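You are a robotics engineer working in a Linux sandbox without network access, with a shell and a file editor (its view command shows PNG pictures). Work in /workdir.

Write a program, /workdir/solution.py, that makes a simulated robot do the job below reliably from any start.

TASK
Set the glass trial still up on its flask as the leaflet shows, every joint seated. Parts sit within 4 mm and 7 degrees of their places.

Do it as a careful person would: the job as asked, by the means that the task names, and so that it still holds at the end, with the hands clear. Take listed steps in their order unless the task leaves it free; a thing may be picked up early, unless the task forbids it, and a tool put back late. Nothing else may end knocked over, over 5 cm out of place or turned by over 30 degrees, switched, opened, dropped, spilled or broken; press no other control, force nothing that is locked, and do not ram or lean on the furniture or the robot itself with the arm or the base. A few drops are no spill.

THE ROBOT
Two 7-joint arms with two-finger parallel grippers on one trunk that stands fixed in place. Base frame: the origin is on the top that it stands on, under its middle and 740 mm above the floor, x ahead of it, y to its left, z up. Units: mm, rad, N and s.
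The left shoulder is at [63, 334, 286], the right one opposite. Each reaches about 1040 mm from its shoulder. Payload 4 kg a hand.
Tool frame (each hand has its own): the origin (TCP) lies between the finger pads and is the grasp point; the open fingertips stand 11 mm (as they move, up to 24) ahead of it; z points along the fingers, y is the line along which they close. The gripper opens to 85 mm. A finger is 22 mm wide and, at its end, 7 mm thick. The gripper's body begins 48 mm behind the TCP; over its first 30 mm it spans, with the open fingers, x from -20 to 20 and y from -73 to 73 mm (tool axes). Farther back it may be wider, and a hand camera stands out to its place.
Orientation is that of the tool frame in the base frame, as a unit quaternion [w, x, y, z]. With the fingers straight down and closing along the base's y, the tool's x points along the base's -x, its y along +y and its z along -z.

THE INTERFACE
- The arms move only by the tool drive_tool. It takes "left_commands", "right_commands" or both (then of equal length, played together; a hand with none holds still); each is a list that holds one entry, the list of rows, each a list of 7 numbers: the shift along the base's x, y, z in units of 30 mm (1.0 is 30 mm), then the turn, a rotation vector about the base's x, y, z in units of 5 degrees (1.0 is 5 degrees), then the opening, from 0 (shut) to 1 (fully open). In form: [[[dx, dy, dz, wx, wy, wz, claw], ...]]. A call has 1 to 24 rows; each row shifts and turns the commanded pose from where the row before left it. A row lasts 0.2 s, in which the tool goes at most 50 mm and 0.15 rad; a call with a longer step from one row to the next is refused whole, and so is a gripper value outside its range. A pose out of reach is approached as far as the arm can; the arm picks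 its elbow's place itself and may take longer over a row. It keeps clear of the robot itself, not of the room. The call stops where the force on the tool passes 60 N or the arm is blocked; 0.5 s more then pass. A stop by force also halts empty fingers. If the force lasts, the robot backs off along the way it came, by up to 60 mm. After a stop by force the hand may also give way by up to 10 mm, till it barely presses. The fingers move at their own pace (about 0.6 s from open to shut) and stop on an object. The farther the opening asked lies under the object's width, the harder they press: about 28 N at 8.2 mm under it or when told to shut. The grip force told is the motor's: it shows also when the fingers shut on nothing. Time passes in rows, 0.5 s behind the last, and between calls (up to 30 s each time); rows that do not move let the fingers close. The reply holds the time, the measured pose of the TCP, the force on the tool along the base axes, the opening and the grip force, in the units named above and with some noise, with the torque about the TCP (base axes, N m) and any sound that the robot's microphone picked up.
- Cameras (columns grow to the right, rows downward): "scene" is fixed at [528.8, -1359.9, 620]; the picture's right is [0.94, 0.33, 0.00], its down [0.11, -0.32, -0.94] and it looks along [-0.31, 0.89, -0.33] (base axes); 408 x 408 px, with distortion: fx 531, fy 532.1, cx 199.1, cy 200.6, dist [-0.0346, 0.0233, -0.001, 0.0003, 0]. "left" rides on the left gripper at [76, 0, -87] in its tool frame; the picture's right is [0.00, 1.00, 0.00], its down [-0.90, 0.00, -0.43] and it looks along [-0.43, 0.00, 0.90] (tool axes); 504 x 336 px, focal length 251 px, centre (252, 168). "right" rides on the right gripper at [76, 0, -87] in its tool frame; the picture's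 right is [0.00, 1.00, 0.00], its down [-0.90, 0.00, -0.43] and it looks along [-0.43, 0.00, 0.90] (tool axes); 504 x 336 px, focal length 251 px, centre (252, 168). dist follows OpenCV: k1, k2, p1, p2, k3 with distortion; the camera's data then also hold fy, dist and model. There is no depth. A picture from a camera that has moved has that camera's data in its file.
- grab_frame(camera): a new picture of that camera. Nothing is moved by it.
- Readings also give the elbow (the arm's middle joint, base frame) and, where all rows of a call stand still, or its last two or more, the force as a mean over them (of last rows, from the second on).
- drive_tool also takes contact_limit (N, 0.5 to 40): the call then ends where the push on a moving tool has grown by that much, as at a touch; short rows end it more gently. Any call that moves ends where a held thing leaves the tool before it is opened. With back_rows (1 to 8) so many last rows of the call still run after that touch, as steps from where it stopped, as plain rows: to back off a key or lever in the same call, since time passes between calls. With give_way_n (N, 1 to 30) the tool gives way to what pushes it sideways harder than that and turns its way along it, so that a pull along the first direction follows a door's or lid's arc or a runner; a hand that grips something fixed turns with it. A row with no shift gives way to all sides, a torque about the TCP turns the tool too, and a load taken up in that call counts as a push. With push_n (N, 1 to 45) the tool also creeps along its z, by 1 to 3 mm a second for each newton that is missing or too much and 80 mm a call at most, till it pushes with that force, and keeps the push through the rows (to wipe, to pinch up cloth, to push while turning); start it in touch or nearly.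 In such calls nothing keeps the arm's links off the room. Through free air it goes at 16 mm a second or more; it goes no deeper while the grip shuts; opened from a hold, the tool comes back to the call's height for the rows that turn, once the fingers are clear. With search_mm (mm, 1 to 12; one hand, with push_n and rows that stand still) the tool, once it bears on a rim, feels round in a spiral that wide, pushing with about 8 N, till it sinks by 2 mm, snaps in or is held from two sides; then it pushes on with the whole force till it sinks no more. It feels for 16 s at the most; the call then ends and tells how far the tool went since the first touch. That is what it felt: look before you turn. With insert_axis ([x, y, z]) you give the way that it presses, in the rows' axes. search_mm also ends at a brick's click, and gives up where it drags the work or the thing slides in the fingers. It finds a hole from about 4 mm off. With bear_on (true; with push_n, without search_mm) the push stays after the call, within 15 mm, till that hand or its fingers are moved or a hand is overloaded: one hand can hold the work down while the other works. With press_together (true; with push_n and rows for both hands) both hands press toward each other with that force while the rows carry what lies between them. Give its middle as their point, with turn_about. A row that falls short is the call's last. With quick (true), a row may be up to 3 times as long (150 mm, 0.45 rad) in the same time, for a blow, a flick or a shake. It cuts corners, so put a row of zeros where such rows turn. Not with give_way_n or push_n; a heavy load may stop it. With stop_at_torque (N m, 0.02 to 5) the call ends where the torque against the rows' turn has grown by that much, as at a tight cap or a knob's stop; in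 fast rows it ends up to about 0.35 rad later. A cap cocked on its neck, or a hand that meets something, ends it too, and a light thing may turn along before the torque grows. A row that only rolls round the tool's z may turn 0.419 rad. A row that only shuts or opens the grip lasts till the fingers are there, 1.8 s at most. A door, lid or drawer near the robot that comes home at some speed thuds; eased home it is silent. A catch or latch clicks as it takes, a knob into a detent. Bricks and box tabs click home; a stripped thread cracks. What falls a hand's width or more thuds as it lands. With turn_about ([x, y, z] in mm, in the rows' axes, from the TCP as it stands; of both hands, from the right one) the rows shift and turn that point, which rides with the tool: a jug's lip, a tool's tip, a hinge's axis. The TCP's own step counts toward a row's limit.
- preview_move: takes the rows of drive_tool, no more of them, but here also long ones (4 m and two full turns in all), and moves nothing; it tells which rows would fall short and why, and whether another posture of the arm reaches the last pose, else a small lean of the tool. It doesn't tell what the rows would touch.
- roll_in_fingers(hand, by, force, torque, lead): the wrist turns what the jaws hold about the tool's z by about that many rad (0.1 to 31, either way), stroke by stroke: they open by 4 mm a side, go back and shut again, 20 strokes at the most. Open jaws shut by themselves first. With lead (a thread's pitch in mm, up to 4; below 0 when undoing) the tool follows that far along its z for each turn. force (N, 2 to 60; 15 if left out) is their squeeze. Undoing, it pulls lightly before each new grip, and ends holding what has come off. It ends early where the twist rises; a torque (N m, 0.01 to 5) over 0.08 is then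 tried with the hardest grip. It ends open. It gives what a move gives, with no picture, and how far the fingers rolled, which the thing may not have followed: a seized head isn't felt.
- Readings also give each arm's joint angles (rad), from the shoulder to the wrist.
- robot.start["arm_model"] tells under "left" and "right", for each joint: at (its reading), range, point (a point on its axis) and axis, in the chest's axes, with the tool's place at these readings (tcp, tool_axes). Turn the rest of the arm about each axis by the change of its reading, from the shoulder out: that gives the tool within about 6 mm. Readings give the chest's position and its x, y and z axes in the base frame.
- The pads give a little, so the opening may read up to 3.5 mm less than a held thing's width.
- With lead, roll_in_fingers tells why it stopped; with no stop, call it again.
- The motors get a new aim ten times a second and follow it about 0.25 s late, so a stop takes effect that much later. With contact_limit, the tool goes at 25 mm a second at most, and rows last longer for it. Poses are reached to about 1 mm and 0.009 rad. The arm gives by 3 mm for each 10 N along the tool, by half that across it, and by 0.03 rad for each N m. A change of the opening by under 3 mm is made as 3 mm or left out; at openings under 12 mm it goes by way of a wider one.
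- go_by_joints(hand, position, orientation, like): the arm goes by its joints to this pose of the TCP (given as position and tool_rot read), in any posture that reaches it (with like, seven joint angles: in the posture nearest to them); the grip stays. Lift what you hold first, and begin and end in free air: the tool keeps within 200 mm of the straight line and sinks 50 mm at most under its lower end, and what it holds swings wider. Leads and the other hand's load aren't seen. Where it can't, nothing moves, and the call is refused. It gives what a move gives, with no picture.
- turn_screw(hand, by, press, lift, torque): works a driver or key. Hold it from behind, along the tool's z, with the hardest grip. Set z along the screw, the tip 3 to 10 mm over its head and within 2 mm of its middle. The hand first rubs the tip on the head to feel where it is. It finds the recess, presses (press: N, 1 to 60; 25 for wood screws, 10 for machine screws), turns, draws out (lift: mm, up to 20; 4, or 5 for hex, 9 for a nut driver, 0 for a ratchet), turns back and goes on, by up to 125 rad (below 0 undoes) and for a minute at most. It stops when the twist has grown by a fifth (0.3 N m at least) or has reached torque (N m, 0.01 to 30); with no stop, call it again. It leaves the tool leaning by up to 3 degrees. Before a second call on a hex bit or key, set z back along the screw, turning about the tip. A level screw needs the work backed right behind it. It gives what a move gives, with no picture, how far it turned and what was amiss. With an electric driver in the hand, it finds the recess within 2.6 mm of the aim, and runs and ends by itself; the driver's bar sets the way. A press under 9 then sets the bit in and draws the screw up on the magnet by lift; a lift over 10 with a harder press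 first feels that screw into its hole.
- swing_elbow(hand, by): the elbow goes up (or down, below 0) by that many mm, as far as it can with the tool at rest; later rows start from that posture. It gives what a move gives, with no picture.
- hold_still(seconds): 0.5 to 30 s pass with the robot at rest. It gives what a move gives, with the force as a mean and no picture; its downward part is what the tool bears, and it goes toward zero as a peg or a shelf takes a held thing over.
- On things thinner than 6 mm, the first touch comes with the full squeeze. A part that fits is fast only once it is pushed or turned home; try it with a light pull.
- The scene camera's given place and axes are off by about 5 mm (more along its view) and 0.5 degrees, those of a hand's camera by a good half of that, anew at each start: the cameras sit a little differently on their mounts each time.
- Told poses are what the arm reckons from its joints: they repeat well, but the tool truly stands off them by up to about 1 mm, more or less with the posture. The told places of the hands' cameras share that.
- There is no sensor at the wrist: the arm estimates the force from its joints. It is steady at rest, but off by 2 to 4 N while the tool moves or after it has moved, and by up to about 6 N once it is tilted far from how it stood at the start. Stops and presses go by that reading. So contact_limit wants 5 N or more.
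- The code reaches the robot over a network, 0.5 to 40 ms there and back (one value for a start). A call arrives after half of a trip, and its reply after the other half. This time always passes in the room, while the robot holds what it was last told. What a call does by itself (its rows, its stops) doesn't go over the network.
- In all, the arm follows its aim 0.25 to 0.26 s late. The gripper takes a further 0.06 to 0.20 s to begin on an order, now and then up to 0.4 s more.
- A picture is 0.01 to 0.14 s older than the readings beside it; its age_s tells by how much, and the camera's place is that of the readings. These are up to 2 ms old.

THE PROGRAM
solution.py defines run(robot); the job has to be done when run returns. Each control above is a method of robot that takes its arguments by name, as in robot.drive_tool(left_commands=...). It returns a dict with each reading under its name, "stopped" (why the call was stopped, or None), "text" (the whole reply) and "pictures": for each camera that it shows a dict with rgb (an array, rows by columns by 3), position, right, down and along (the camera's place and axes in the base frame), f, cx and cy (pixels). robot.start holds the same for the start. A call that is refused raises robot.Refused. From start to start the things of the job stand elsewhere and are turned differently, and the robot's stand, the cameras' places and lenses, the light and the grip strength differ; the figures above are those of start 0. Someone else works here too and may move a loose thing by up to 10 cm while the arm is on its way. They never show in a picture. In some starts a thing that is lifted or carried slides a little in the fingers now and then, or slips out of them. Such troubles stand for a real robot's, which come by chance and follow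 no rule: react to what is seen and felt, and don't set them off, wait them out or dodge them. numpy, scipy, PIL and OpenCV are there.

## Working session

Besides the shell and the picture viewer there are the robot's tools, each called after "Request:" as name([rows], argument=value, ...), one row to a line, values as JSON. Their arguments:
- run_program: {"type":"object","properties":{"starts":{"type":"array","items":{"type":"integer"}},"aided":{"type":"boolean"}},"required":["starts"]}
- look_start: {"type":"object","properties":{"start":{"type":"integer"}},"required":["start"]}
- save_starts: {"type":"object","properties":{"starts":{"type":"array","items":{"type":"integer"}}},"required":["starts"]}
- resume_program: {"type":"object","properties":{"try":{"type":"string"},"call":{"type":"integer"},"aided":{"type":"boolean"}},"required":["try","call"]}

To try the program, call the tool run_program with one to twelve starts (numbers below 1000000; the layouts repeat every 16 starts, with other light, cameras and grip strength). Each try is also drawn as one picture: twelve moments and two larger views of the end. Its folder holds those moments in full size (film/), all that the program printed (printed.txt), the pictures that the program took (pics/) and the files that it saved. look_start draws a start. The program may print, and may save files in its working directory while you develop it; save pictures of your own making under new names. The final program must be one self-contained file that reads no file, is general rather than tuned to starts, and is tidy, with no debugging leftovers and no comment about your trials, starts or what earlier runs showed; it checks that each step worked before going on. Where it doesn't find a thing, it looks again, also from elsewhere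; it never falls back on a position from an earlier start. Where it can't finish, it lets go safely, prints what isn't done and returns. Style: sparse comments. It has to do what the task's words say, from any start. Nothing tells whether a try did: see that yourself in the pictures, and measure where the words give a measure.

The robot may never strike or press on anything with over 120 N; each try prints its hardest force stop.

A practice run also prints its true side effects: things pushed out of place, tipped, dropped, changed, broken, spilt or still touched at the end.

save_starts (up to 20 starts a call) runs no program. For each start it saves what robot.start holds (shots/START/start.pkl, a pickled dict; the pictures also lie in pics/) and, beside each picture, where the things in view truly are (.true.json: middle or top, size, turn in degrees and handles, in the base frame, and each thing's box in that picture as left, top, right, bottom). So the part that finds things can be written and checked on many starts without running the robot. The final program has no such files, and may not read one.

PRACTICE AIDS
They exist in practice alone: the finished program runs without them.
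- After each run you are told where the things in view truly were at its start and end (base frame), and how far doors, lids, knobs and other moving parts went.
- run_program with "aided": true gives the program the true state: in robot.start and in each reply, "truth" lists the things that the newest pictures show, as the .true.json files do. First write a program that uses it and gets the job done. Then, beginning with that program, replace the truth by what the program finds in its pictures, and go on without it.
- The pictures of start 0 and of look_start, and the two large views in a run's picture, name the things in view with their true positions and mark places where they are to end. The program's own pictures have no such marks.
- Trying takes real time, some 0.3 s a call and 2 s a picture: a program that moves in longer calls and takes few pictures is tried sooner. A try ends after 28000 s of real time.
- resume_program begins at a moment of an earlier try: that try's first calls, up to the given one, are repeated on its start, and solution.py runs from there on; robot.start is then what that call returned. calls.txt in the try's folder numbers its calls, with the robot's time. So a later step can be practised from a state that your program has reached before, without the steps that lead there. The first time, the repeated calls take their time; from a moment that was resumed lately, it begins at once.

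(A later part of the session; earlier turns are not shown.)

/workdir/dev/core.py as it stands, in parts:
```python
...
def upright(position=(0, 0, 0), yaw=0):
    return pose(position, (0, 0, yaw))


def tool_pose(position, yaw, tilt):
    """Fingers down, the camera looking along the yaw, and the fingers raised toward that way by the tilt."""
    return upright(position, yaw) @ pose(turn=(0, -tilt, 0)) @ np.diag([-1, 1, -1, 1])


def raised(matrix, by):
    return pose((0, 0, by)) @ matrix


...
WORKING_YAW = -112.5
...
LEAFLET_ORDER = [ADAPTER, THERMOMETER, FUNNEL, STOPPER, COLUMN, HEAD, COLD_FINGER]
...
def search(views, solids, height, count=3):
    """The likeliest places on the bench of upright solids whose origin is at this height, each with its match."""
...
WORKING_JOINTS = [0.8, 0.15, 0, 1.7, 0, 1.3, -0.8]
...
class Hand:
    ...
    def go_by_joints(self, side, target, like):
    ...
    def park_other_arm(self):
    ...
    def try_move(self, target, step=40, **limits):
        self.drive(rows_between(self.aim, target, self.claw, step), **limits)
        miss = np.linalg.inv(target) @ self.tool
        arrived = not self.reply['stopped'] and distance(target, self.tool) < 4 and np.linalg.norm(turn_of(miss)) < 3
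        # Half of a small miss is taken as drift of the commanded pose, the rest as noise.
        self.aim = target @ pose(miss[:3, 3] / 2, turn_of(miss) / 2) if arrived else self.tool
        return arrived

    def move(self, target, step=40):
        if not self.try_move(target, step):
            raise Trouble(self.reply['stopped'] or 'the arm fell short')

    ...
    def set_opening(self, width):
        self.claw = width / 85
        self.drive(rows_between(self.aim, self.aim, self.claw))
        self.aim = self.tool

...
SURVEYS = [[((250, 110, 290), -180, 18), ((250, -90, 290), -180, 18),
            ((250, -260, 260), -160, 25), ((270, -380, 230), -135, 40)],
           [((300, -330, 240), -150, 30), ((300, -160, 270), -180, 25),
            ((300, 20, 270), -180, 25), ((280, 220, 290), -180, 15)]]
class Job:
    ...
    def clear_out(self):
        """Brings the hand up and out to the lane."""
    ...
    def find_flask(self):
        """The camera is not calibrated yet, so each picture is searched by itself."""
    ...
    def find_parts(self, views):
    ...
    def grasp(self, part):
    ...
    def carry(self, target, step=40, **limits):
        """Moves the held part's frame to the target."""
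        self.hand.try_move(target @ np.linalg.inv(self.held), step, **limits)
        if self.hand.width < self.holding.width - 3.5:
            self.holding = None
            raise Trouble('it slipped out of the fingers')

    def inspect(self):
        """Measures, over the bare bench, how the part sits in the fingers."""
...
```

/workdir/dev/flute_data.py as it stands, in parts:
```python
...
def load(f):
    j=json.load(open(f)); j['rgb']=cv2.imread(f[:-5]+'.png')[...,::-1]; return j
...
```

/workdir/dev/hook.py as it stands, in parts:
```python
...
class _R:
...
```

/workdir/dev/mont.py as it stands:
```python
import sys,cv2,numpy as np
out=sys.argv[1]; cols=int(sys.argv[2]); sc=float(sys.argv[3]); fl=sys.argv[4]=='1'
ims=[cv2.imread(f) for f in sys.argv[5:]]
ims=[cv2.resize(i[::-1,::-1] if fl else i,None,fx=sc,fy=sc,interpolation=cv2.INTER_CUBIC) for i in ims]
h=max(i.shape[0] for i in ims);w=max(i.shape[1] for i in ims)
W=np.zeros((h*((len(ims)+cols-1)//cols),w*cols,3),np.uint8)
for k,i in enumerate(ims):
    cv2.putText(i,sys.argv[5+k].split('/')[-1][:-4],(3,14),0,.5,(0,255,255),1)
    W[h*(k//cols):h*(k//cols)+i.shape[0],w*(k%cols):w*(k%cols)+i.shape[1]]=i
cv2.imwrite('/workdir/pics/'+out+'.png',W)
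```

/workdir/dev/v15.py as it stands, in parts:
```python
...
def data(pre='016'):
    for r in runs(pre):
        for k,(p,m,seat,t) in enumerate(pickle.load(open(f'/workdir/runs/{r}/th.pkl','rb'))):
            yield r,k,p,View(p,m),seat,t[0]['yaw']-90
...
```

View /workdir/pics/m1.png

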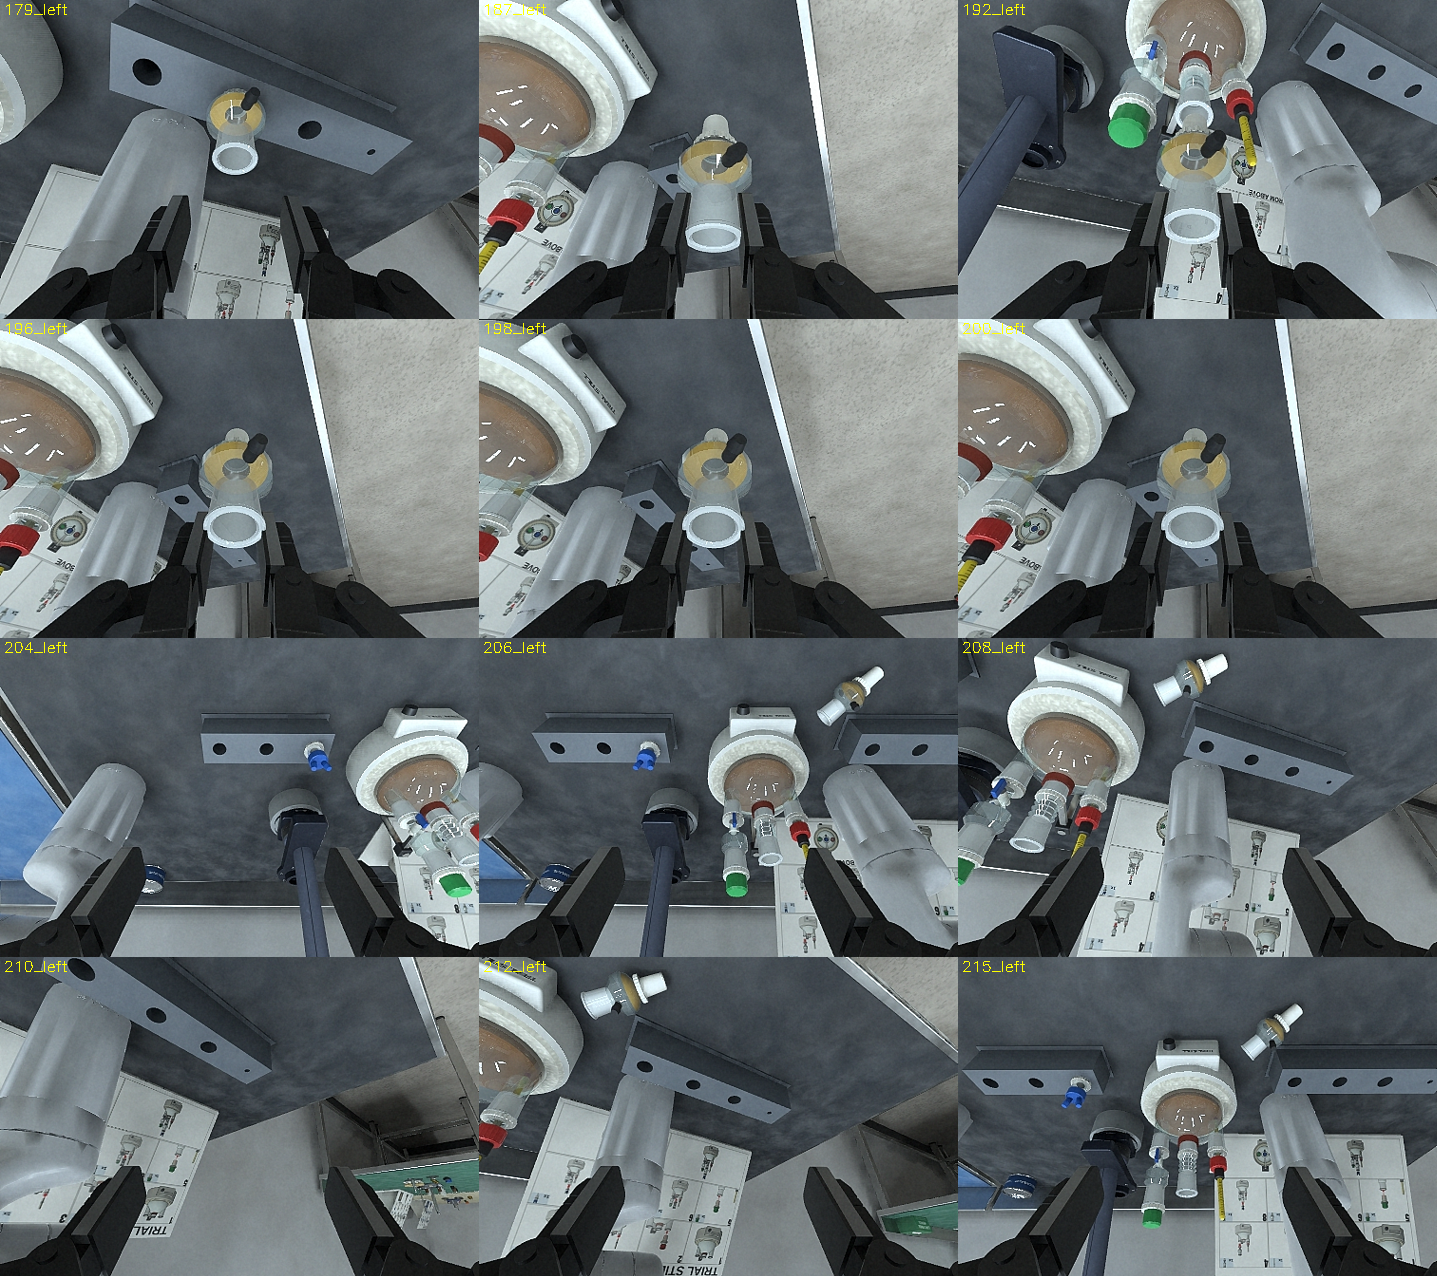

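```bash
cd /workdir && cp dev/core.py dev/core_v4.py && ls -t dev | head -60 | tr '\n' ' '; grep -l "lying" dev/*.py; echo; cat dev/fault.py; cat runs/023_start105/printed.txt; python3 - <<'E'
import glob,re,numpy as np
# all in-hand jumps seen so far
for f in sorted(glob.glob('/workdir/runs/0[12][0-9]_*/log.txt')):
    if re.search(r'/01[234]_',f): continue
    part=''
    for l in open(f):
        if l.startswith('====='): part=l[6:].strip()
        m=re.search(r'fit inspect.*lean \[(.*?)\]\s+m (\S+) moved \[(.*?)\](.*)',l)
        if m:
            mv=np.array(m[3].split(),float); le=np.array(m[1].split(),float)
            if np.linalg.norm(mv)>2.8 or np.linalg.norm(le)>3: print(f.split('/')[-2],part,'lean',le,'m',m[2],'moved',mv,m[4][-10:])
E
```

```text
core_v4.py core.py scale_eval.py e12.py e11.py gauge_eval.py e10.py hook.py core_v3.py scales.pkl scale_data.py flute_try2.py flute_try.py flutes.pkl flute_data.py zoom_stop.py e9.py sum.py off.py core_v2.py v19.py v18.py v17.py v16.py v15.py e8.py v14.py stats.py fault.py core_v1.py v13.py v12.py v11.py e7.py v10.py v9.py v8.py v7.py b.sh v6.py v2.py v5.py models.py vis.py v4.py v3.py mounts.pkl v1.py e6.py pm.py e5.py e4.py e3.py t5.py rect.py e2.py plans.txt t4.py mont.py e1.py dev/hook.py


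_X={542.7:0,457.4:1,542.4:2,371.5:3,454.6:5,459.1:6,453.2:7,456.7:8,458.0:9,542.2:10,459.3:11}
_run2=run
def run(robot):
    x,y,_=robot.start['left_position']; sc=4 if (x,y)==(542.7,-28.0) else _X.get(x,-1)
    _log('SCENARIO',sc); n={}
    def cnt(k): n[k]=n.get(k,0)+1; return n[k]
    ins=Job.insert; rng=np.random.default_rng(sc)
    def _insert(s,socket):
        p=s.holding; on=s.on_flask(socket); k=cnt(p.name) if on else 0
        bad=(sc==0 and k==1) or (sc==1 and on and k<=3) or (sc==4 and p is THERMOMETER) or (sc==5 and p is HEAD and on) or (sc==8 and p is FUNNEL) or (sc==9 and k==1)
        if bad:
            a=rng.uniform(0,6.28); r=4.5 if sc==9 else 7; d=(r*np.cos(a),r*np.sin(a),0); _log('INJECT',d)
            try: ins(s,pose(d)@socket)
            finally:
                if p in s.places: s.places[p]=socket
            return
        if sc==7 and p is STOPPER and k==1:
            s.clear_out(); s.hand.set_opening(40); s.hand.set_opening(0)
        return ins(s,socket)
    Job.insert=_insert
    gp=Job.grasp_pose
    def _gp(s,part,*a):
        g=gp(s,part,*a)
        if sc in(2,10) and _sys._getframe(1).f_code.co_name=='pick' and cnt('g'+part.name)==2:
            d=(0,(9 if sc==2 else 15)*rng.choice([-1,1]),0) if rng.random()<.5 or sc==10 else (6*rng.choice([-1,1]),0,0); _log('INJECT',d); return g@pose(d)
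        return g
    Job.grasp_pose=_gp
    pk=Job.pick
    def _pick(s,part):
        if sc==3 and cnt('p'+part.name)==1 and part in s.places: s.places[part]=pose((35,rng.uniform(-30,30),0))@s.places[part]
        return pk(s,part)
    Job.pick=_pick
    if sc==6:
        cal=Job.calibrate
        Job.calibrate=lambda s,f: cal(s,f) and cnt('cal')>1
        class _Q:
            def __init__(s): s.start=robot.start; s.Refused=robot.Refused
            def __getattr__(s,a): return getattr(robot,a)
            def go_by_joints(s,**k):
                if cnt(k['hand'])<3: raise robot.Refused('injected')
                return robot.go_by_joints(**k)
        return _run2(_Q())
    _run2(robot)
still head: it slid in the fingers
still head: it is not seen clearly in the fingers
still head: it is not seen clearly in the fingers
still head: it slipped out of the fingers
Stopped: the still head was not found
Not done: still head, cold finger
010_start15 packed column lean [-0.5 -0. ] m 0.62 moved [0.2 1.1 2.8] 42.] y0 t0
010_start16 thermometer lean [0.4 0.6] m 0.53 moved [1.1 2.4 1.1] 09.] y0 t1
010_start21 thermometer lean [-0.4 -0.7] m 0.56 moved [0.7 2.7 0.8] 8.] y-5 t1
011_start20 feed funnel lean [0.4 1.3] m 0.65 moved [-0.8 -2.5 -3.1] 7. ] y0 t2
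011_start20 still head lean [1.1 3.3] m 0.64 moved [ 0.7  0.  -2.3] 7.] y45 t4
011_start29 stopper lean [1.  1.4] m 0.48 moved [0.8 3.1 0.2] 9.5] y0 t0
011_start31 feed funnel lean [1.1 1.8] m 0.64 moved [-1.2 -3.1 -2.5] 7. ] y0 t3
011_start32 thermometer adapter lean [-0.5 -0.8] m 0.45 moved [0.2 0.6 3.6] 43.] y0 t0
011_start35 feed funnel lean [0.6 0.9] m 0.62 moved [-0.7 -2.5 -2.7] 8. ] y1 t2
015_start37 feed funnel lean [2.  5.3] m 0.65 moved [ 0.4 -0.  -5.2] 5. ] y0 t6
015_start37 packed column lean [1.  2.4] m 0.64 moved [-0.6 -3.4 -0.8] 38.] y0 t2
015_start40 stopper lean [0.5 0.9] m 0.50 moved [0.9 2.8 0.1] 9.5] y0 t0
016_start51 packed column lean [-0.3  0.6] m 0.66 moved [-0.2 -0.1 -3.1] 37.] y0 t1
016_start53 thermometer lean [0.5 0.8] m 0.52 moved [ 0.9  1.6 -4. ] 4.] y-6 t1
016_start53 feed funnel lean [1.5 3.3] m 0.60 moved [-1.4 -4.   0. ] 0. ] y1 t4
016_start59 feed funnel lean [ 0.2 -0.1] m 0.58 moved [-1.3 -2.5 -1. ] 8. ] y0 t0
017_start61 still head lean [1.1 3.6] m 0.65 moved [ 0.6  0.3 -2.9] 6.] y45 t4
017_start65 still head lean [1.  3.6] m 0.60 moved [ 0.7  0.4 -1.8] 8.] y45 t4
017_start68 thermometer adapter lean [-0.  -0.3] m 0.47 moved [-0.1  0.6  4. ] 43.] y0 t1
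017_start68 feed funnel lean [1.8 4.1] m 0.61 moved [-1.6 -3.1 -0.7] 0. ] y0 t5
017_start68 still head lean [1.1 3.1] m 0.63 moved [-0.1  0.  -0.2] 8.] y45 t4
017_start69 packed column lean [-0.4 -0.1] m 0.63 moved [ 0.4 -0.7  2.7] 42.] y0 t0
021_start62 thermometer lean [0.1 0.6] m 0.53 moved [1.  1.7 2.2] 09.] y0 t1
021_start65 thermometer lean [0.3 0.6] m 0.55 moved [ 0.4  1.3 -6.2] 1.] y-1 t1
021_start65 feed funnel lean [1.3 3.6] m 0.60 moved [-1.7 -2.6 -1.2] 9. ] y1 t5
021_start81 thermometer adapter lean [-0.2 -1.4] m 0.50 moved [0.2 1.1 3.1] 43.] y0 t0
021_start81 still head lean [1.3 3.3] m 0.65 moved [ 0.1  0.7 -1.5] 7.] y45 t4
```

```bash
cd /workdir && cat > solution.py <<'E'
def run(robot):
    s = robot.start
    print({k: s[k] for k in ('clock', 'left_position', 'left_tool_rot', 'left_force', 'left_gripper_width', 'left_grasp_force') if k in s})
    print([l[:200] for l in s['text'].split('\n') if not l.startswith(('left', 'right', 'chest', 'truth'))])
    r = robot.grab_frame(camera='left')
    print([t for t in r['truth'] if t['name'] == 'still head'])
E
echo
```

```text
(no output)
```

Request:
resume_program(try="023_start105", call=158, aided=true)

```text
start 105: the program ran to its end; ended at 199 s after 1 calls; force stops 0; side effects: bs head is still touched; picture: runs/024_start105/film.png
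truly, at the start (base frame, mm): packed column middle [165.0, 137.0, 66.0], turned 90.0 degrees; still head middle [171.0, -371.0, 68.0], turned 90.0 degrees; cold finger middle [165.0, 5.0, 51.0], turned 90.0 degrees; thermometer adapter middle [165.0, 71.0, 52.0], turned 90.0 degrees; thermometer middle [165.0, -502.0, 81.0], turned 90.0 degrees; feed funnel middle [167.0, -437.0, 76.0], turned 90.0 degrees; stopper middle [165.0, -305.0, 49.0], turned 90.0 degrees
truly, at the end (base frame, mm): packed column middle [115.0, -150.0, 156.0], turned 90.0 degrees; still head middle [275.0, -196.0, 157.0], turned 135.0 degrees; thermometer adapter middle [116.0, -191.0, 138.0], turned 90.0 degrees; thermometer middle [116.0, -191.0, 148.0], turned 90.0 degrees; feed funnel middle [117.0, -110.0, 162.0], turned 90.0 degrees; stopper middle [115.0, -111.0, 211.0], turned 90.0 degrees; trial still leaflet middle [-127.0, -409.0, 133.0], turned 89.0 degrees
{'clock': 198.6, 'left_position': [270.2, -197.3, 200.7], 'left_tool_rot': [0.096, 0.819, 0.547, -0.146], 'left_force': [-0.4, -3.5, 1.3], 'left_gripper_width': 24.4, 'left_grasp_force': 33.6}
['clock: 198.6']
[{'name': 'still head', 'centre': [275.0, -196.0, 157.0], 'size': [42.0, 52.0, 84.0], 'yaw': 135.0, 'tilt': 0, 'foot_top_z': [115.0, 199.0]}]
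```

Request:
resume_program(try="023_start105", call=162, aided=true)

```text
start 105: the program ran to its end; ended at 205 s after 1 calls; force stops 0; side effects: bs head is still touched; picture: runs/025_start105/film.png
truly, at the start (base frame, mm): packed column middle [165.0, 137.0, 66.0], turned 90.0 degrees; still head middle [171.0, -371.0, 68.0], turned 90.0 degrees; cold finger middle [165.0, 5.0, 51.0], turned 90.0 degrees; thermometer adapter middle [165.0, 71.0, 52.0], turned 90.0 degrees; thermometer middle [165.0, -502.0, 81.0], turned 90.0 degrees; feed funnel middle [167.0, -437.0, 76.0], turned 90.0 degrees; stopper middle [165.0, -305.0, 49.0], turned 90.0 degrees
truly, at the end (base frame, mm): packed column middle [115.0, -150.0, 156.0], turned 90.0 degrees; still head middle [123.0, -149.0, 242.0], turned 90.0 degrees; cold finger middle [165.0, 5.0, 51.0], turned 90.0 degrees; thermometer adapter middle [116.0, -191.0, 138.0], turned 90.0 degrees; thermometer middle [116.0, -191.0, 148.0], turned 90.0 degrees; feed funnel middle [117.0, -110.0, 162.0], turned 90.0 degrees; stopper middle [115.0, -111.0, 211.0], turned 90.0 degrees; trial still leaflet middle [-127.0, -409.0, 133.0], turned 89.0 degrees
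{'clock': 204.7, 'left_position': [115.9, -148.3, 288.2], 'left_tool_rot': [0.035, 0.965, 0.192, -0.175], 'left_force': [1.3, -1.2, 0.0], 'left_gripper_width': 24.4, 'left_grasp_force': 33.6}
['clock: 204.7']
[{'name': 'still head', 'centre': [123.0, -149.0, 242.0], 'size': [42.0, 52.0, 84.0], 'yaw': 90.0, 'tilt': 5, 'foot_top_z': [197.0, 287.0]}]
```

Request:
resume_program(try="023_start105", call=164, aided=true)

```text
start 105: the program ran to its end; ended at 206 s after 1 calls; force stops 0; side effects: bs head is still touched; picture: runs/026_start105/film.png
truly, at the start (base frame, mm): packed column middle [165.0, 137.0, 66.0], turned 90.0 degrees; still head middle [171.0, -371.0, 68.0], turned 90.0 degrees; cold finger middle [165.0, 5.0, 51.0], turned 90.0 degrees; thermometer adapter middle [165.0, 71.0, 52.0], turned 90.0 degrees; thermometer middle [165.0, -502.0, 81.0], turned 90.0 degrees; feed funnel middle [167.0, -437.0, 76.0], turned 90.0 degrees; stopper middle [165.0, -305.0, 49.0], turned 90.0 degrees
truly, at the end (base frame, mm): packed column middle [115.0, -150.0, 156.0], turned 90.0 degrees; still head middle [123.0, -149.0, 287.0], turned 90.0 degrees; cold finger middle [165.0, 5.0, 51.0], turned 90.0 degrees; thermometer adapter middle [116.0, -191.0, 138.0], turned 90.0 degrees; thermometer middle [116.0, -191.0, 148.0], turned 90.0 degrees; feed funnel middle [117.0, -110.0, 162.0], turned 90.0 degrees; stopper middle [115.0, -111.0, 211.0], turned 90.0 degrees; trial still leaflet middle [-127.0, -409.0, 133.0], turned 89.0 degrees
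{'clock': 206.1, 'left_position': [116.6, -148.3, 333.0], 'left_tool_rot': [0.036, 0.965, 0.192, -0.175], 'left_force': [-0.9, -1.5, -0.9], 'left_gripper_width': 24.4, 'left_grasp_force': 33.6}
['clock: 206.1']
[{'name': 'still head', 'centre': [123.0, -149.0, 287.0], 'size': [42.0, 52.0, 84.0], 'yaw': 90.0, 'tilt': 5, 'foot_top_z': [243.0, 331.0]}]
```

Request:
resume_program(try="023_start105", call=166, aided=true)

```text
start 105: the program ran to its end; ended at 209 s after 1 calls; force stops 0; side effects: bs head is still touched; picture: runs/027_start105/film.png
truly, at the start (base frame, mm): packed column middle [165.0, 137.0, 66.0], turned 90.0 degrees; still head middle [171.0, -371.0, 68.0], turned 90.0 degrees; cold finger middle [165.0, 5.0, 51.0], turned 90.0 degrees; thermometer adapter middle [165.0, 71.0, 52.0], turned 90.0 degrees; thermometer middle [165.0, -502.0, 81.0], turned 90.0 degrees; feed funnel middle [167.0, -437.0, 76.0], turned 90.0 degrees; stopper middle [165.0, -305.0, 49.0], turned 90.0 degrees
truly, at the end (base frame, mm): packed column middle [115.0, -150.0, 156.0], turned 90.0 degrees; still head middle [295.0, -194.0, 155.0], turned 135.0 degrees; thermometer adapter middle [116.0, -191.0, 138.0], turned 90.0 degrees; thermometer middle [116.0, -191.0, 148.0], turned 90.0 degrees; feed funnel middle [117.0, -110.0, 162.0], turned 90.0 degrees; stopper middle [115.0, -111.0, 211.0], turned 90.0 degrees; trial still leaflet middle [-127.0, -409.0, 133.0], turned 89.0 degrees
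{'clock': 209.1, 'left_position': [290.0, -196.3, 200.9], 'left_tool_rot': [0.102, 0.818, 0.546, -0.151], 'left_force': [-1.4, -0.9, 0.6], 'left_gripper_width': 24.4, 'left_grasp_force': 33.6}
['clock: 209.1']
[{'name': 'still head', 'centre': [295.0, -194.0, 155.0], 'size': [42.0, 52.0, 84.0], 'yaw': 135.0, 'tilt': 5, 'foot_top_z': [110.0, 200.0]}]
```

Request:
resume_program(try="023_start105", call=172, aided=true)

```text
start 105: the program ran to its end; ended at 214 s after 1 calls; force stops 0; side effects: bs head is still touched; picture: runs/028_start105/film.png
truly, at the start (base frame, mm): packed column middle [165.0, 137.0, 66.0], turned 90.0 degrees; still head middle [171.0, -371.0, 68.0], turned 90.0 degrees; cold finger middle [165.0, 5.0, 51.0], turned 90.0 degrees; thermometer adapter middle [165.0, 71.0, 52.0], turned 90.0 degrees; thermometer middle [165.0, -502.0, 81.0], turned 90.0 degrees; feed funnel middle [167.0, -437.0, 76.0], turned 90.0 degrees; stopper middle [165.0, -305.0, 49.0], turned 90.0 degrees
truly, at the end (base frame, mm): packed column middle [115.0, -150.0, 156.0], turned 90.0 degrees; still head middle [263.0, -355.0, 151.0], turned 94.0 degrees; cold finger middle [165.0, 5.0, 51.0], turned 90.0 degrees; thermometer middle [116.0, -191.0, 148.0], turned 90.0 degrees; feed funnel middle [117.0, -110.0, 162.0], turned 90.0 degrees; trial still leaflet middle [-127.0, -409.0, 133.0], turned 89.0 degrees
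{'clock': 214.1, 'left_position': [251.5, -357.7, 195.4], 'left_tool_rot': [0.026, 0.968, 0.227, -0.107], 'left_force': [-0.2, -1.7, 1.0], 'left_gripper_width': 24.4, 'left_grasp_force': 33.6}
['clock: 214.1']
[{'name': 'still head', 'centre': [263.0, -355.0, 151.0], 'size': [42.0, 52.0, 84.0], 'yaw': 94.0, 'tilt': 4, 'foot_top_z': [107.0, 194.0]}]
```

```bash
cd /workdir && cat > dev/e13.py <<'E'

import pickle as _pk
def run(robot):
    robot=_R(robot); job=Job(robot); hand=job.hand
    hand.park_other_arm(); hand.go_by_joints('left', tool_pose(*SURVEYS[0][0]), WORKING_JOINTS)
    job.find_parts(job.find_flask())
    g=np.random.default_rng(int(robot.start['left_position'][0]*10)+int(robot.start['left_position'][1]*10)%97)
    for part in LEAFLET_ORDER:
        y0=job.places[part][1,3]
        job.grasp(part); hand.move(raised(hand.aim, part.length + 12), 10); job.clear_out()
        at=(g.uniform(235,285),g.uniform(*sorted((y0,-200)))+g.uniform(-30,30),part.length+g.uniform(110,200))
        job.carry(upright(at,WORKING_YAW))
        hand.set_opening(part.width+15); job.holding=None
        print(part.name,np.round(at),[l[:80] for l in hand.reply['text'].split('\n') if not l.startswith(('left','right','chest','clock','pictures','truth'))])
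    job.clear_out(); hand.claw=1.0; D=[]
    for st in [((300,-450,270),-135,0),((300,-250,290),-180,-5),((300,-50,290),-180,-5),((300,150,290),-180,-5)]+SURVEYS[0]:
        hand.try_move(tool_pose(*st)); r=robot.grab_frame(camera='left')
        D.append(dict(st=st,pic=r['pictures']['left'],truth=r['truth'],mount=hand.mount,flask=job.flask))
    _pk.dump(D,open('data.pkl','wb'))
E
cat dev/core.py dev/hook.py dev/e13.py > solution.py && python3 -m py_compile solution.py && echo ok
```

```text
ok
```

Request:
run_program(starts=[0,1,2,3,5,6], aided=true)

```text
start 0: the program ran to its end; ended at 156 s after 126 calls; force stops 0; side effects: none; picture: runs/029_start0/film.png
truly, at the start (base frame, mm): packed column middle [165.0, 137.0, 66.0], turned 90.0 degrees; still head middle [171.0, -371.0, 68.0], turned 90.0 degrees; cold finger middle [165.0, 5.0, 51.0], turned 90.0 degrees; thermometer adapter middle [165.0, 71.0, 52.0], turned 90.0 degrees; thermometer middle [165.0, -502.0, 81.0], turned 90.0 degrees; feed funnel middle [166.0, -437.0, 76.0], turned 90.0 degrees; stopper middle [165.0, -305.0, 49.0], turned 90.0 degrees
truly, at the end (base frame, mm): packed column middle [199.0, -76.0, 13.0], turned 63.0 degrees; still head middle [282.0, -337.0, 42.0], turned 134.0 degrees; cold finger middle [274.0, -100.0, 14.0], turned 8.0 degrees; thermometer adapter middle [217.0, 41.0, 13.0], turned 18.0 degrees; thermometer middle [307.0, -132.0, 6.0], turned -28.0 degrees; feed funnel middle [304.0, -307.0, 14.0], turned 14.0 degrees; stopper middle [236.0, -176.0, 13.0], turned -171.0 degrees; trial still leaflet middle [-173.0, -340.0, 133.0], turned 87.0 degrees
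thermometer adapter [248.  -2. 148.] ['heard: thud']
thermometer [ 278. -211.  216.] ['heard: thud']
feed funnel [ 283. -250.  191.] ['heard: thud']
stopper [ 280. -200.  208.] ['heard: thud']
packed column [ 247. -105.  214.] ['heard: thud']
still head [ 277. -340.  172.] ['heard: thud']
cold finger [252. -27. 232.] ['heard: thud']

start 1: the program ran to its end; ended at 155 s after 125 calls; force stops 0; side effects: none; picture: runs/029_start1/film.png
truly, at the start (base frame, mm): packed column middle [165.0, 137.0, 66.0], turned 90.0 degrees; still head middle [171.0, -371.0, 68.0], turned 90.0 degrees; cold finger middle [165.0, 5.0, 51.0], turned 90.0 degrees; thermometer adapter middle [165.0, 71.0, 52.0], turned 90.0 degrees; thermometer middle [165.0, -502.0, 81.0], turned 90.0 degrees; feed funnel middle [166.0, -437.0, 76.0], turned 90.0 degrees; stopper middle [165.0, -305.0, 49.0], turned 90.0 degrees
truly, at the end (base frame, mm): packed column middle [263.0, -210.0, 40.0], turned 90.0 degrees; still head middle [263.0, -294.0, 42.0], turned 136.0 degrees; thermometer adapter middle [227.0, 74.0, 13.0], turned 64.0 degrees; thermometer middle [259.0, -410.0, 6.0], turned 9.0 degrees; feed funnel middle [269.0, -341.0, 50.0], turned 82.0 degrees; stopper middle [290.0, -249.0, 13.0], turned 58.0 degrees; trial still leaflet middle [-160.0, -483.0, 133.0], turned 97.0 degrees
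thermometer adapter [261.  59. 193.] ['heard: thud']
thermometer [ 254. -490.  256.] ['heard: thud']
feed funnel [ 269. -340.  164.] ['heard: thud']
stopper [ 269. -229.  191.] ['heard: thud']
packed column [ 262. -212.  180.] ['heard: thud']
still head [ 260. -297.  168.] ['heard: thud']
cold finger [249. -82. 224.] ['heard: thud']

start 2: the program ran to its end; ended at 160 s after 125 calls; force stops 0; side effects: none; picture: runs/029_start2/film.png
truly, at the start (base frame, mm): packed column middle [165.0, 137.0, 66.0], turned 90.0 degrees; still head middle [171.0, -371.0, 68.0], turned 90.0 degrees; cold finger middle [165.0, 5.0, 51.0], turned 90.0 degrees; thermometer adapter middle [165.0, 71.0, 52.0], turned 90.0 degrees; feed funnel middle [166.0, -437.0, 76.0], turned 90.0 degrees; stopper middle [165.0, -305.0, 49.0], turned 90.0 degrees
truly, at the end (base frame, mm): still head middle [287.0, -297.0, 16.0], turned 12.0 degrees; cold finger middle [255.0, -133.0, 45.0], turned 90.0 degrees; thermometer adapter middle [259.0, -212.0, 13.0], turned 154.0 degrees; thermometer middle [220.0, -347.0, 6.0], turned 24.0 degrees; feed funnel middle [242.0, -438.0, 50.0], turned 78.0 degrees; stopper middle [220.0, -226.0, 13.0], turned -3.0 degrees; trial still leaflet middle [-162.0, -324.0, 133.0], turned 86.0 degrees
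thermometer adapter [ 281. -182.  192.] ['heard: thud']
thermometer [ 246. -426.  246.] ['heard: thud']
feed funnel [ 241. -437.  199.] ['heard: thud']
stopper [ 266. -197.  192.] ['heard: thud']
packed column [284. -26. 200.] ['heard: thud']
still head [ 280. -216.  199.] ['heard: thud']
cold finger [ 256. -133.  189.] ['heard: thud']

start 3: the program ran to its end; ended at 155 s after 125 calls; force stops 0; side effects: bs stopper on the floor; picture: runs/029_start3/film.png
truly, at the start (base frame, mm): packed column middle [165.0, 137.0, 66.0], turned 90.0 degrees; still head middle [171.0, -371.0, 68.0], turned 90.0 degrees; cold finger middle [165.0, 5.0, 51.0], turned 90.0 degrees; thermometer adapter middle [165.0, 71.0, 52.0], turned 90.0 degrees; thermometer middle [165.0, -502.0, 81.0], turned 90.0 degrees; feed funnel middle [166.0, -437.0, 76.0], turned 90.0 degrees; stopper middle [165.0, -305.0, 49.0], turned 90.0 degrees
truly, at the end (base frame, mm): packed column middle [311.0, -102.0, 13.0], turned -99.0 degrees; still head middle [282.0, -296.0, 42.0], turned 131.0 degrees; cold finger middle [317.0, -4.0, 14.0], turned -85.0 degrees; thermometer adapter middle [245.0, -70.0, 13.0], turned 68.0 degrees; thermometer middle [232.0, -172.0, 6.0], turned 13.0 degrees; feed funnel middle [253.0, -350.0, 50.0], turned 90.0 degrees; trial still leaflet middle [-149.0, -338.0, 133.0], turned 102.0 degrees
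thermometer adapter [274. -82. 165.] ['heard: thud']
thermometer [ 266. -251.  290.] ['heard: thud']
feed funnel [ 252. -348.  194.] ['heard: thud']
stopper [ 265. -221.  217.] ['heard: thud, thud']
packed column [253. -66. 215.] ['heard: thud']
still head [ 277. -299.  136.] ['heard: thud']
cold finger [273. -52. 222.] ['heard: thud']

start 5: the program ran to its end; ended at 157 s after 126 calls; force stops 0; side effects: none; picture: runs/029_start5/film.png
truly, at the start (base frame, mm): packed column middle [165.0, 137.0, 66.0], turned 90.0 degrees; still head middle [171.0, -371.0, 68.0], turned 90.0 degrees; cold finger middle [165.0, 5.0, 51.0], turned 90.0 degrees; thermometer adapter middle [165.0, 71.0, 52.0], turned 90.0 degrees; thermometer middle [165.0, -502.0, 81.0], turned 90.0 degrees; feed funnel middle [167.0, -437.0, 76.0], turned 90.0 degrees; stopper middle [165.0, -305.0, 49.0], turned 90.0 degrees
truly, at the end (base frame, mm): packed column middle [242.0, 122.0, 40.0], turned 90.0 degrees; still head middle [246.0, -210.0, 42.0], turned 136.0 degrees; cold finger middle [288.0, -120.0, 14.0], turned 72.0 degrees; thermometer adapter middle [304.0, -227.0, 13.0], turned 65.0 degrees; thermometer middle [274.0, -225.0, 6.0], turned 179.0 degrees; feed funnel middle [237.0, -379.0, 50.0], turned 89.0 degrees; stopper middle [99.0, -270.0, 13.0], turned -19.0 degrees; trial still leaflet middle [-166.0, -361.0, 133.0], turned 85.0 degrees
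thermometer adapter [ 270. -214.  135.] []
thermometer [ 254. -309.  253.] ['heard: thud']
feed funnel [ 238. -378.  209.] ['heard: thud']
stopper [ 252. -239.  167.] ['heard: thud']
packed column [242. 121. 156.] ['heard: thud']
still head [ 243. -214.  172.] ['heard: thud']
cold finger [ 238. -113.  200.] ['heard: thud']

start 6: the program ran to its end; ended at 164 s after 127 calls; force stops 0; side effects: none; picture: runs/029_start6/film.png
truly, at the start (base frame, mm): packed column middle [165.0, 137.0, 66.0], turned 90.0 degrees; still head middle [171.0, -371.0, 68.0], turned 90.0 degrees; cold finger middle [165.0, 5.0, 51.0], turned 90.0 degrees; thermometer adapter middle [165.0, 71.0, 52.0], turned 90.0 degrees; thermometer middle [165.0, -502.0, 81.0], turned 90.0 degrees; feed funnel middle [166.0, -437.0, 76.0], turned 90.0 degrees; stopper middle [165.0, -305.0, 49.0], turned 90.0 degrees
truly, at the end (base frame, mm): packed column middle [244.0, -172.0, 13.0], turned -175.0 degrees; still head middle [232.0, -401.0, 24.0], turned 133.0 degrees; cold finger middle [296.0, -97.0, 14.0], turned 40.0 degrees; thermometer adapter middle [237.0, -20.0, 13.0], turned -132.0 degrees; thermometer middle [308.0, -170.0, 6.0], turned 150.0 degrees; feed funnel middle [221.0, -278.0, 15.0], turned 174.0 degrees; stopper middle [263.0, -280.0, 13.0], turned 15.0 degrees; trial still leaflet middle [-112.0, -494.0, 133.0], turned 86.0 degrees
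thermometer adapter [250. -66. 135.] []
thermometer [ 273. -247.  280.] ['heard: thud']
feed funnel [ 242. -222.  136.] ['heard: thud']
stopper [ 243. -257.  149.] ['heard: thud']
packed column [ 251. -125.  198.] ['heard: thud']
still head [ 255. -367.  160.] ['heard: thud']
cold finger [252. -69. 200.] ['heard: thud']
```

```bash
cd /workdir && python3 dev/mont.py m1 3 0.98 0 $(for s in 0 1 2 6; do ls runs/029_start$s/pics/*_left.png | tail -8 | head -3; done) && python3 - <<'E'
import pickle,glob
for f in sorted(glob.glob('/workdir/runs/029_*/data.pkl'))[:1]:
    D=pickle.load(open(f,'rb'))
    for t in D[1]['truth']: print(t)
E
cat dev/models.py | head -60
```

```text
{'name': 'packed column', 'centre': [199.0, -76.0, 13.0], 'size': [27.0, 27.0, 80.0], 'yaw': 63.0, 'tilt': 91, 'foot_top_z': [-5.0, 32.0]}
{'name': 'still head', 'centre': [282.0, -337.0, 42.0], 'size': [42.0, 52.0, 84.0], 'yaw': 134.0, 'tilt': 0, 'foot_top_z': [0.0, 84.0]}
{'name': 'cold finger', 'centre': [274.0, -100.0, 14.0], 'size': [27.0, 27.0, 90.0], 'yaw': 8.0, 'tilt': 93, 'foot_top_z': [-8.0, 35.0]}
{'name': 'thermometer adapter', 'centre': [217.0, 41.0, 13.0], 'size': [27.0, 27.0, 52.0], 'yaw': 18.0, 'tilt': 96, 'foot_top_z': [-7.0, 33.0]}
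{'name': 'thermometer', 'centre': [307.0, -132.0, 6.0], 'size': [13.0, 13.0, 156.0], 'yaw': -28.0, 'tilt': 88, 'foot_top_z': [-4.0, 16.0]}
{'name': 'feed funnel', 'centre': [304.0, -307.0, 14.0], 'size': [30.0, 33.0, 100.0], 'yaw': 14.0, 'tilt': 87, 'foot_top_z': [-11.0, 38.0]}
{'name': 'stopper', 'centre': [236.0, -176.0, 13.0], 'size': [27.0, 27.0, 45.0], 'yaw': -171.0, 'tilt': 77, 'foot_top_z': [-10.0, 36.0]}
{'name': 'trial still leaflet', 'centre': [-173.0, -340.0, 133.0], 'size': [420.0, 193.0, 265.0], 'yaw': 87.0, 'tilt': 0, 'foot_top_z': [0.0, 265.0]}
from vis import *
CONE=[band(WHITE,-24,7.7,0,9.4)]; COLLAR=[band(WHITE,0,13.5,4)]
TOP={0:COLLAR+[band(RED,14,11,28)],
    1:[band(YELLOW,-45,3,0),band(YELLOW,12,3,61),band(BLACK,0,6.5,12)],
    2:COLLAR+rim(76),
    3:COLLAR+[band(GREEN,6,10,21)],
    4:COLLAR+rim(56),
    5:rim(60)+[band(YELLOW,13,16,16,18.3)],
    6:COLLAR+[band(BLUE,19.7,12,30.3)]}
MARK={2:[block(BLUE,(10.4,17.7),(-2,2),(6.7,23))],5:[rod(BLACK,(17.6,0,27.8),3.7,(29.7,0,32.6),3.7)],6:[rod(BLUE,(0,s*6.3,30),4.5,(0,s*9.5,45),3.3) for s in(-1,1)]}
LOW={k:CONE for k in range(7)}; LOW[1]=[band(YELLOW,-82,3,0),band(RED,-93,3,-82)]; LOW[6]=CONE+[band(WHITE,-43,4.5,-24)]; LOW[5]=CONE+COLLAR
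S={k:TOP[k]+LOW[k]+MARK.get(k,[]) for k in range(7)}
TIP=[-24,-94,-24,-24,-24,-24,-44]; GRIP=[22,38,66,16,48,54,26]
NECK=rim(140)+[band(RED,116,14,124)]
```

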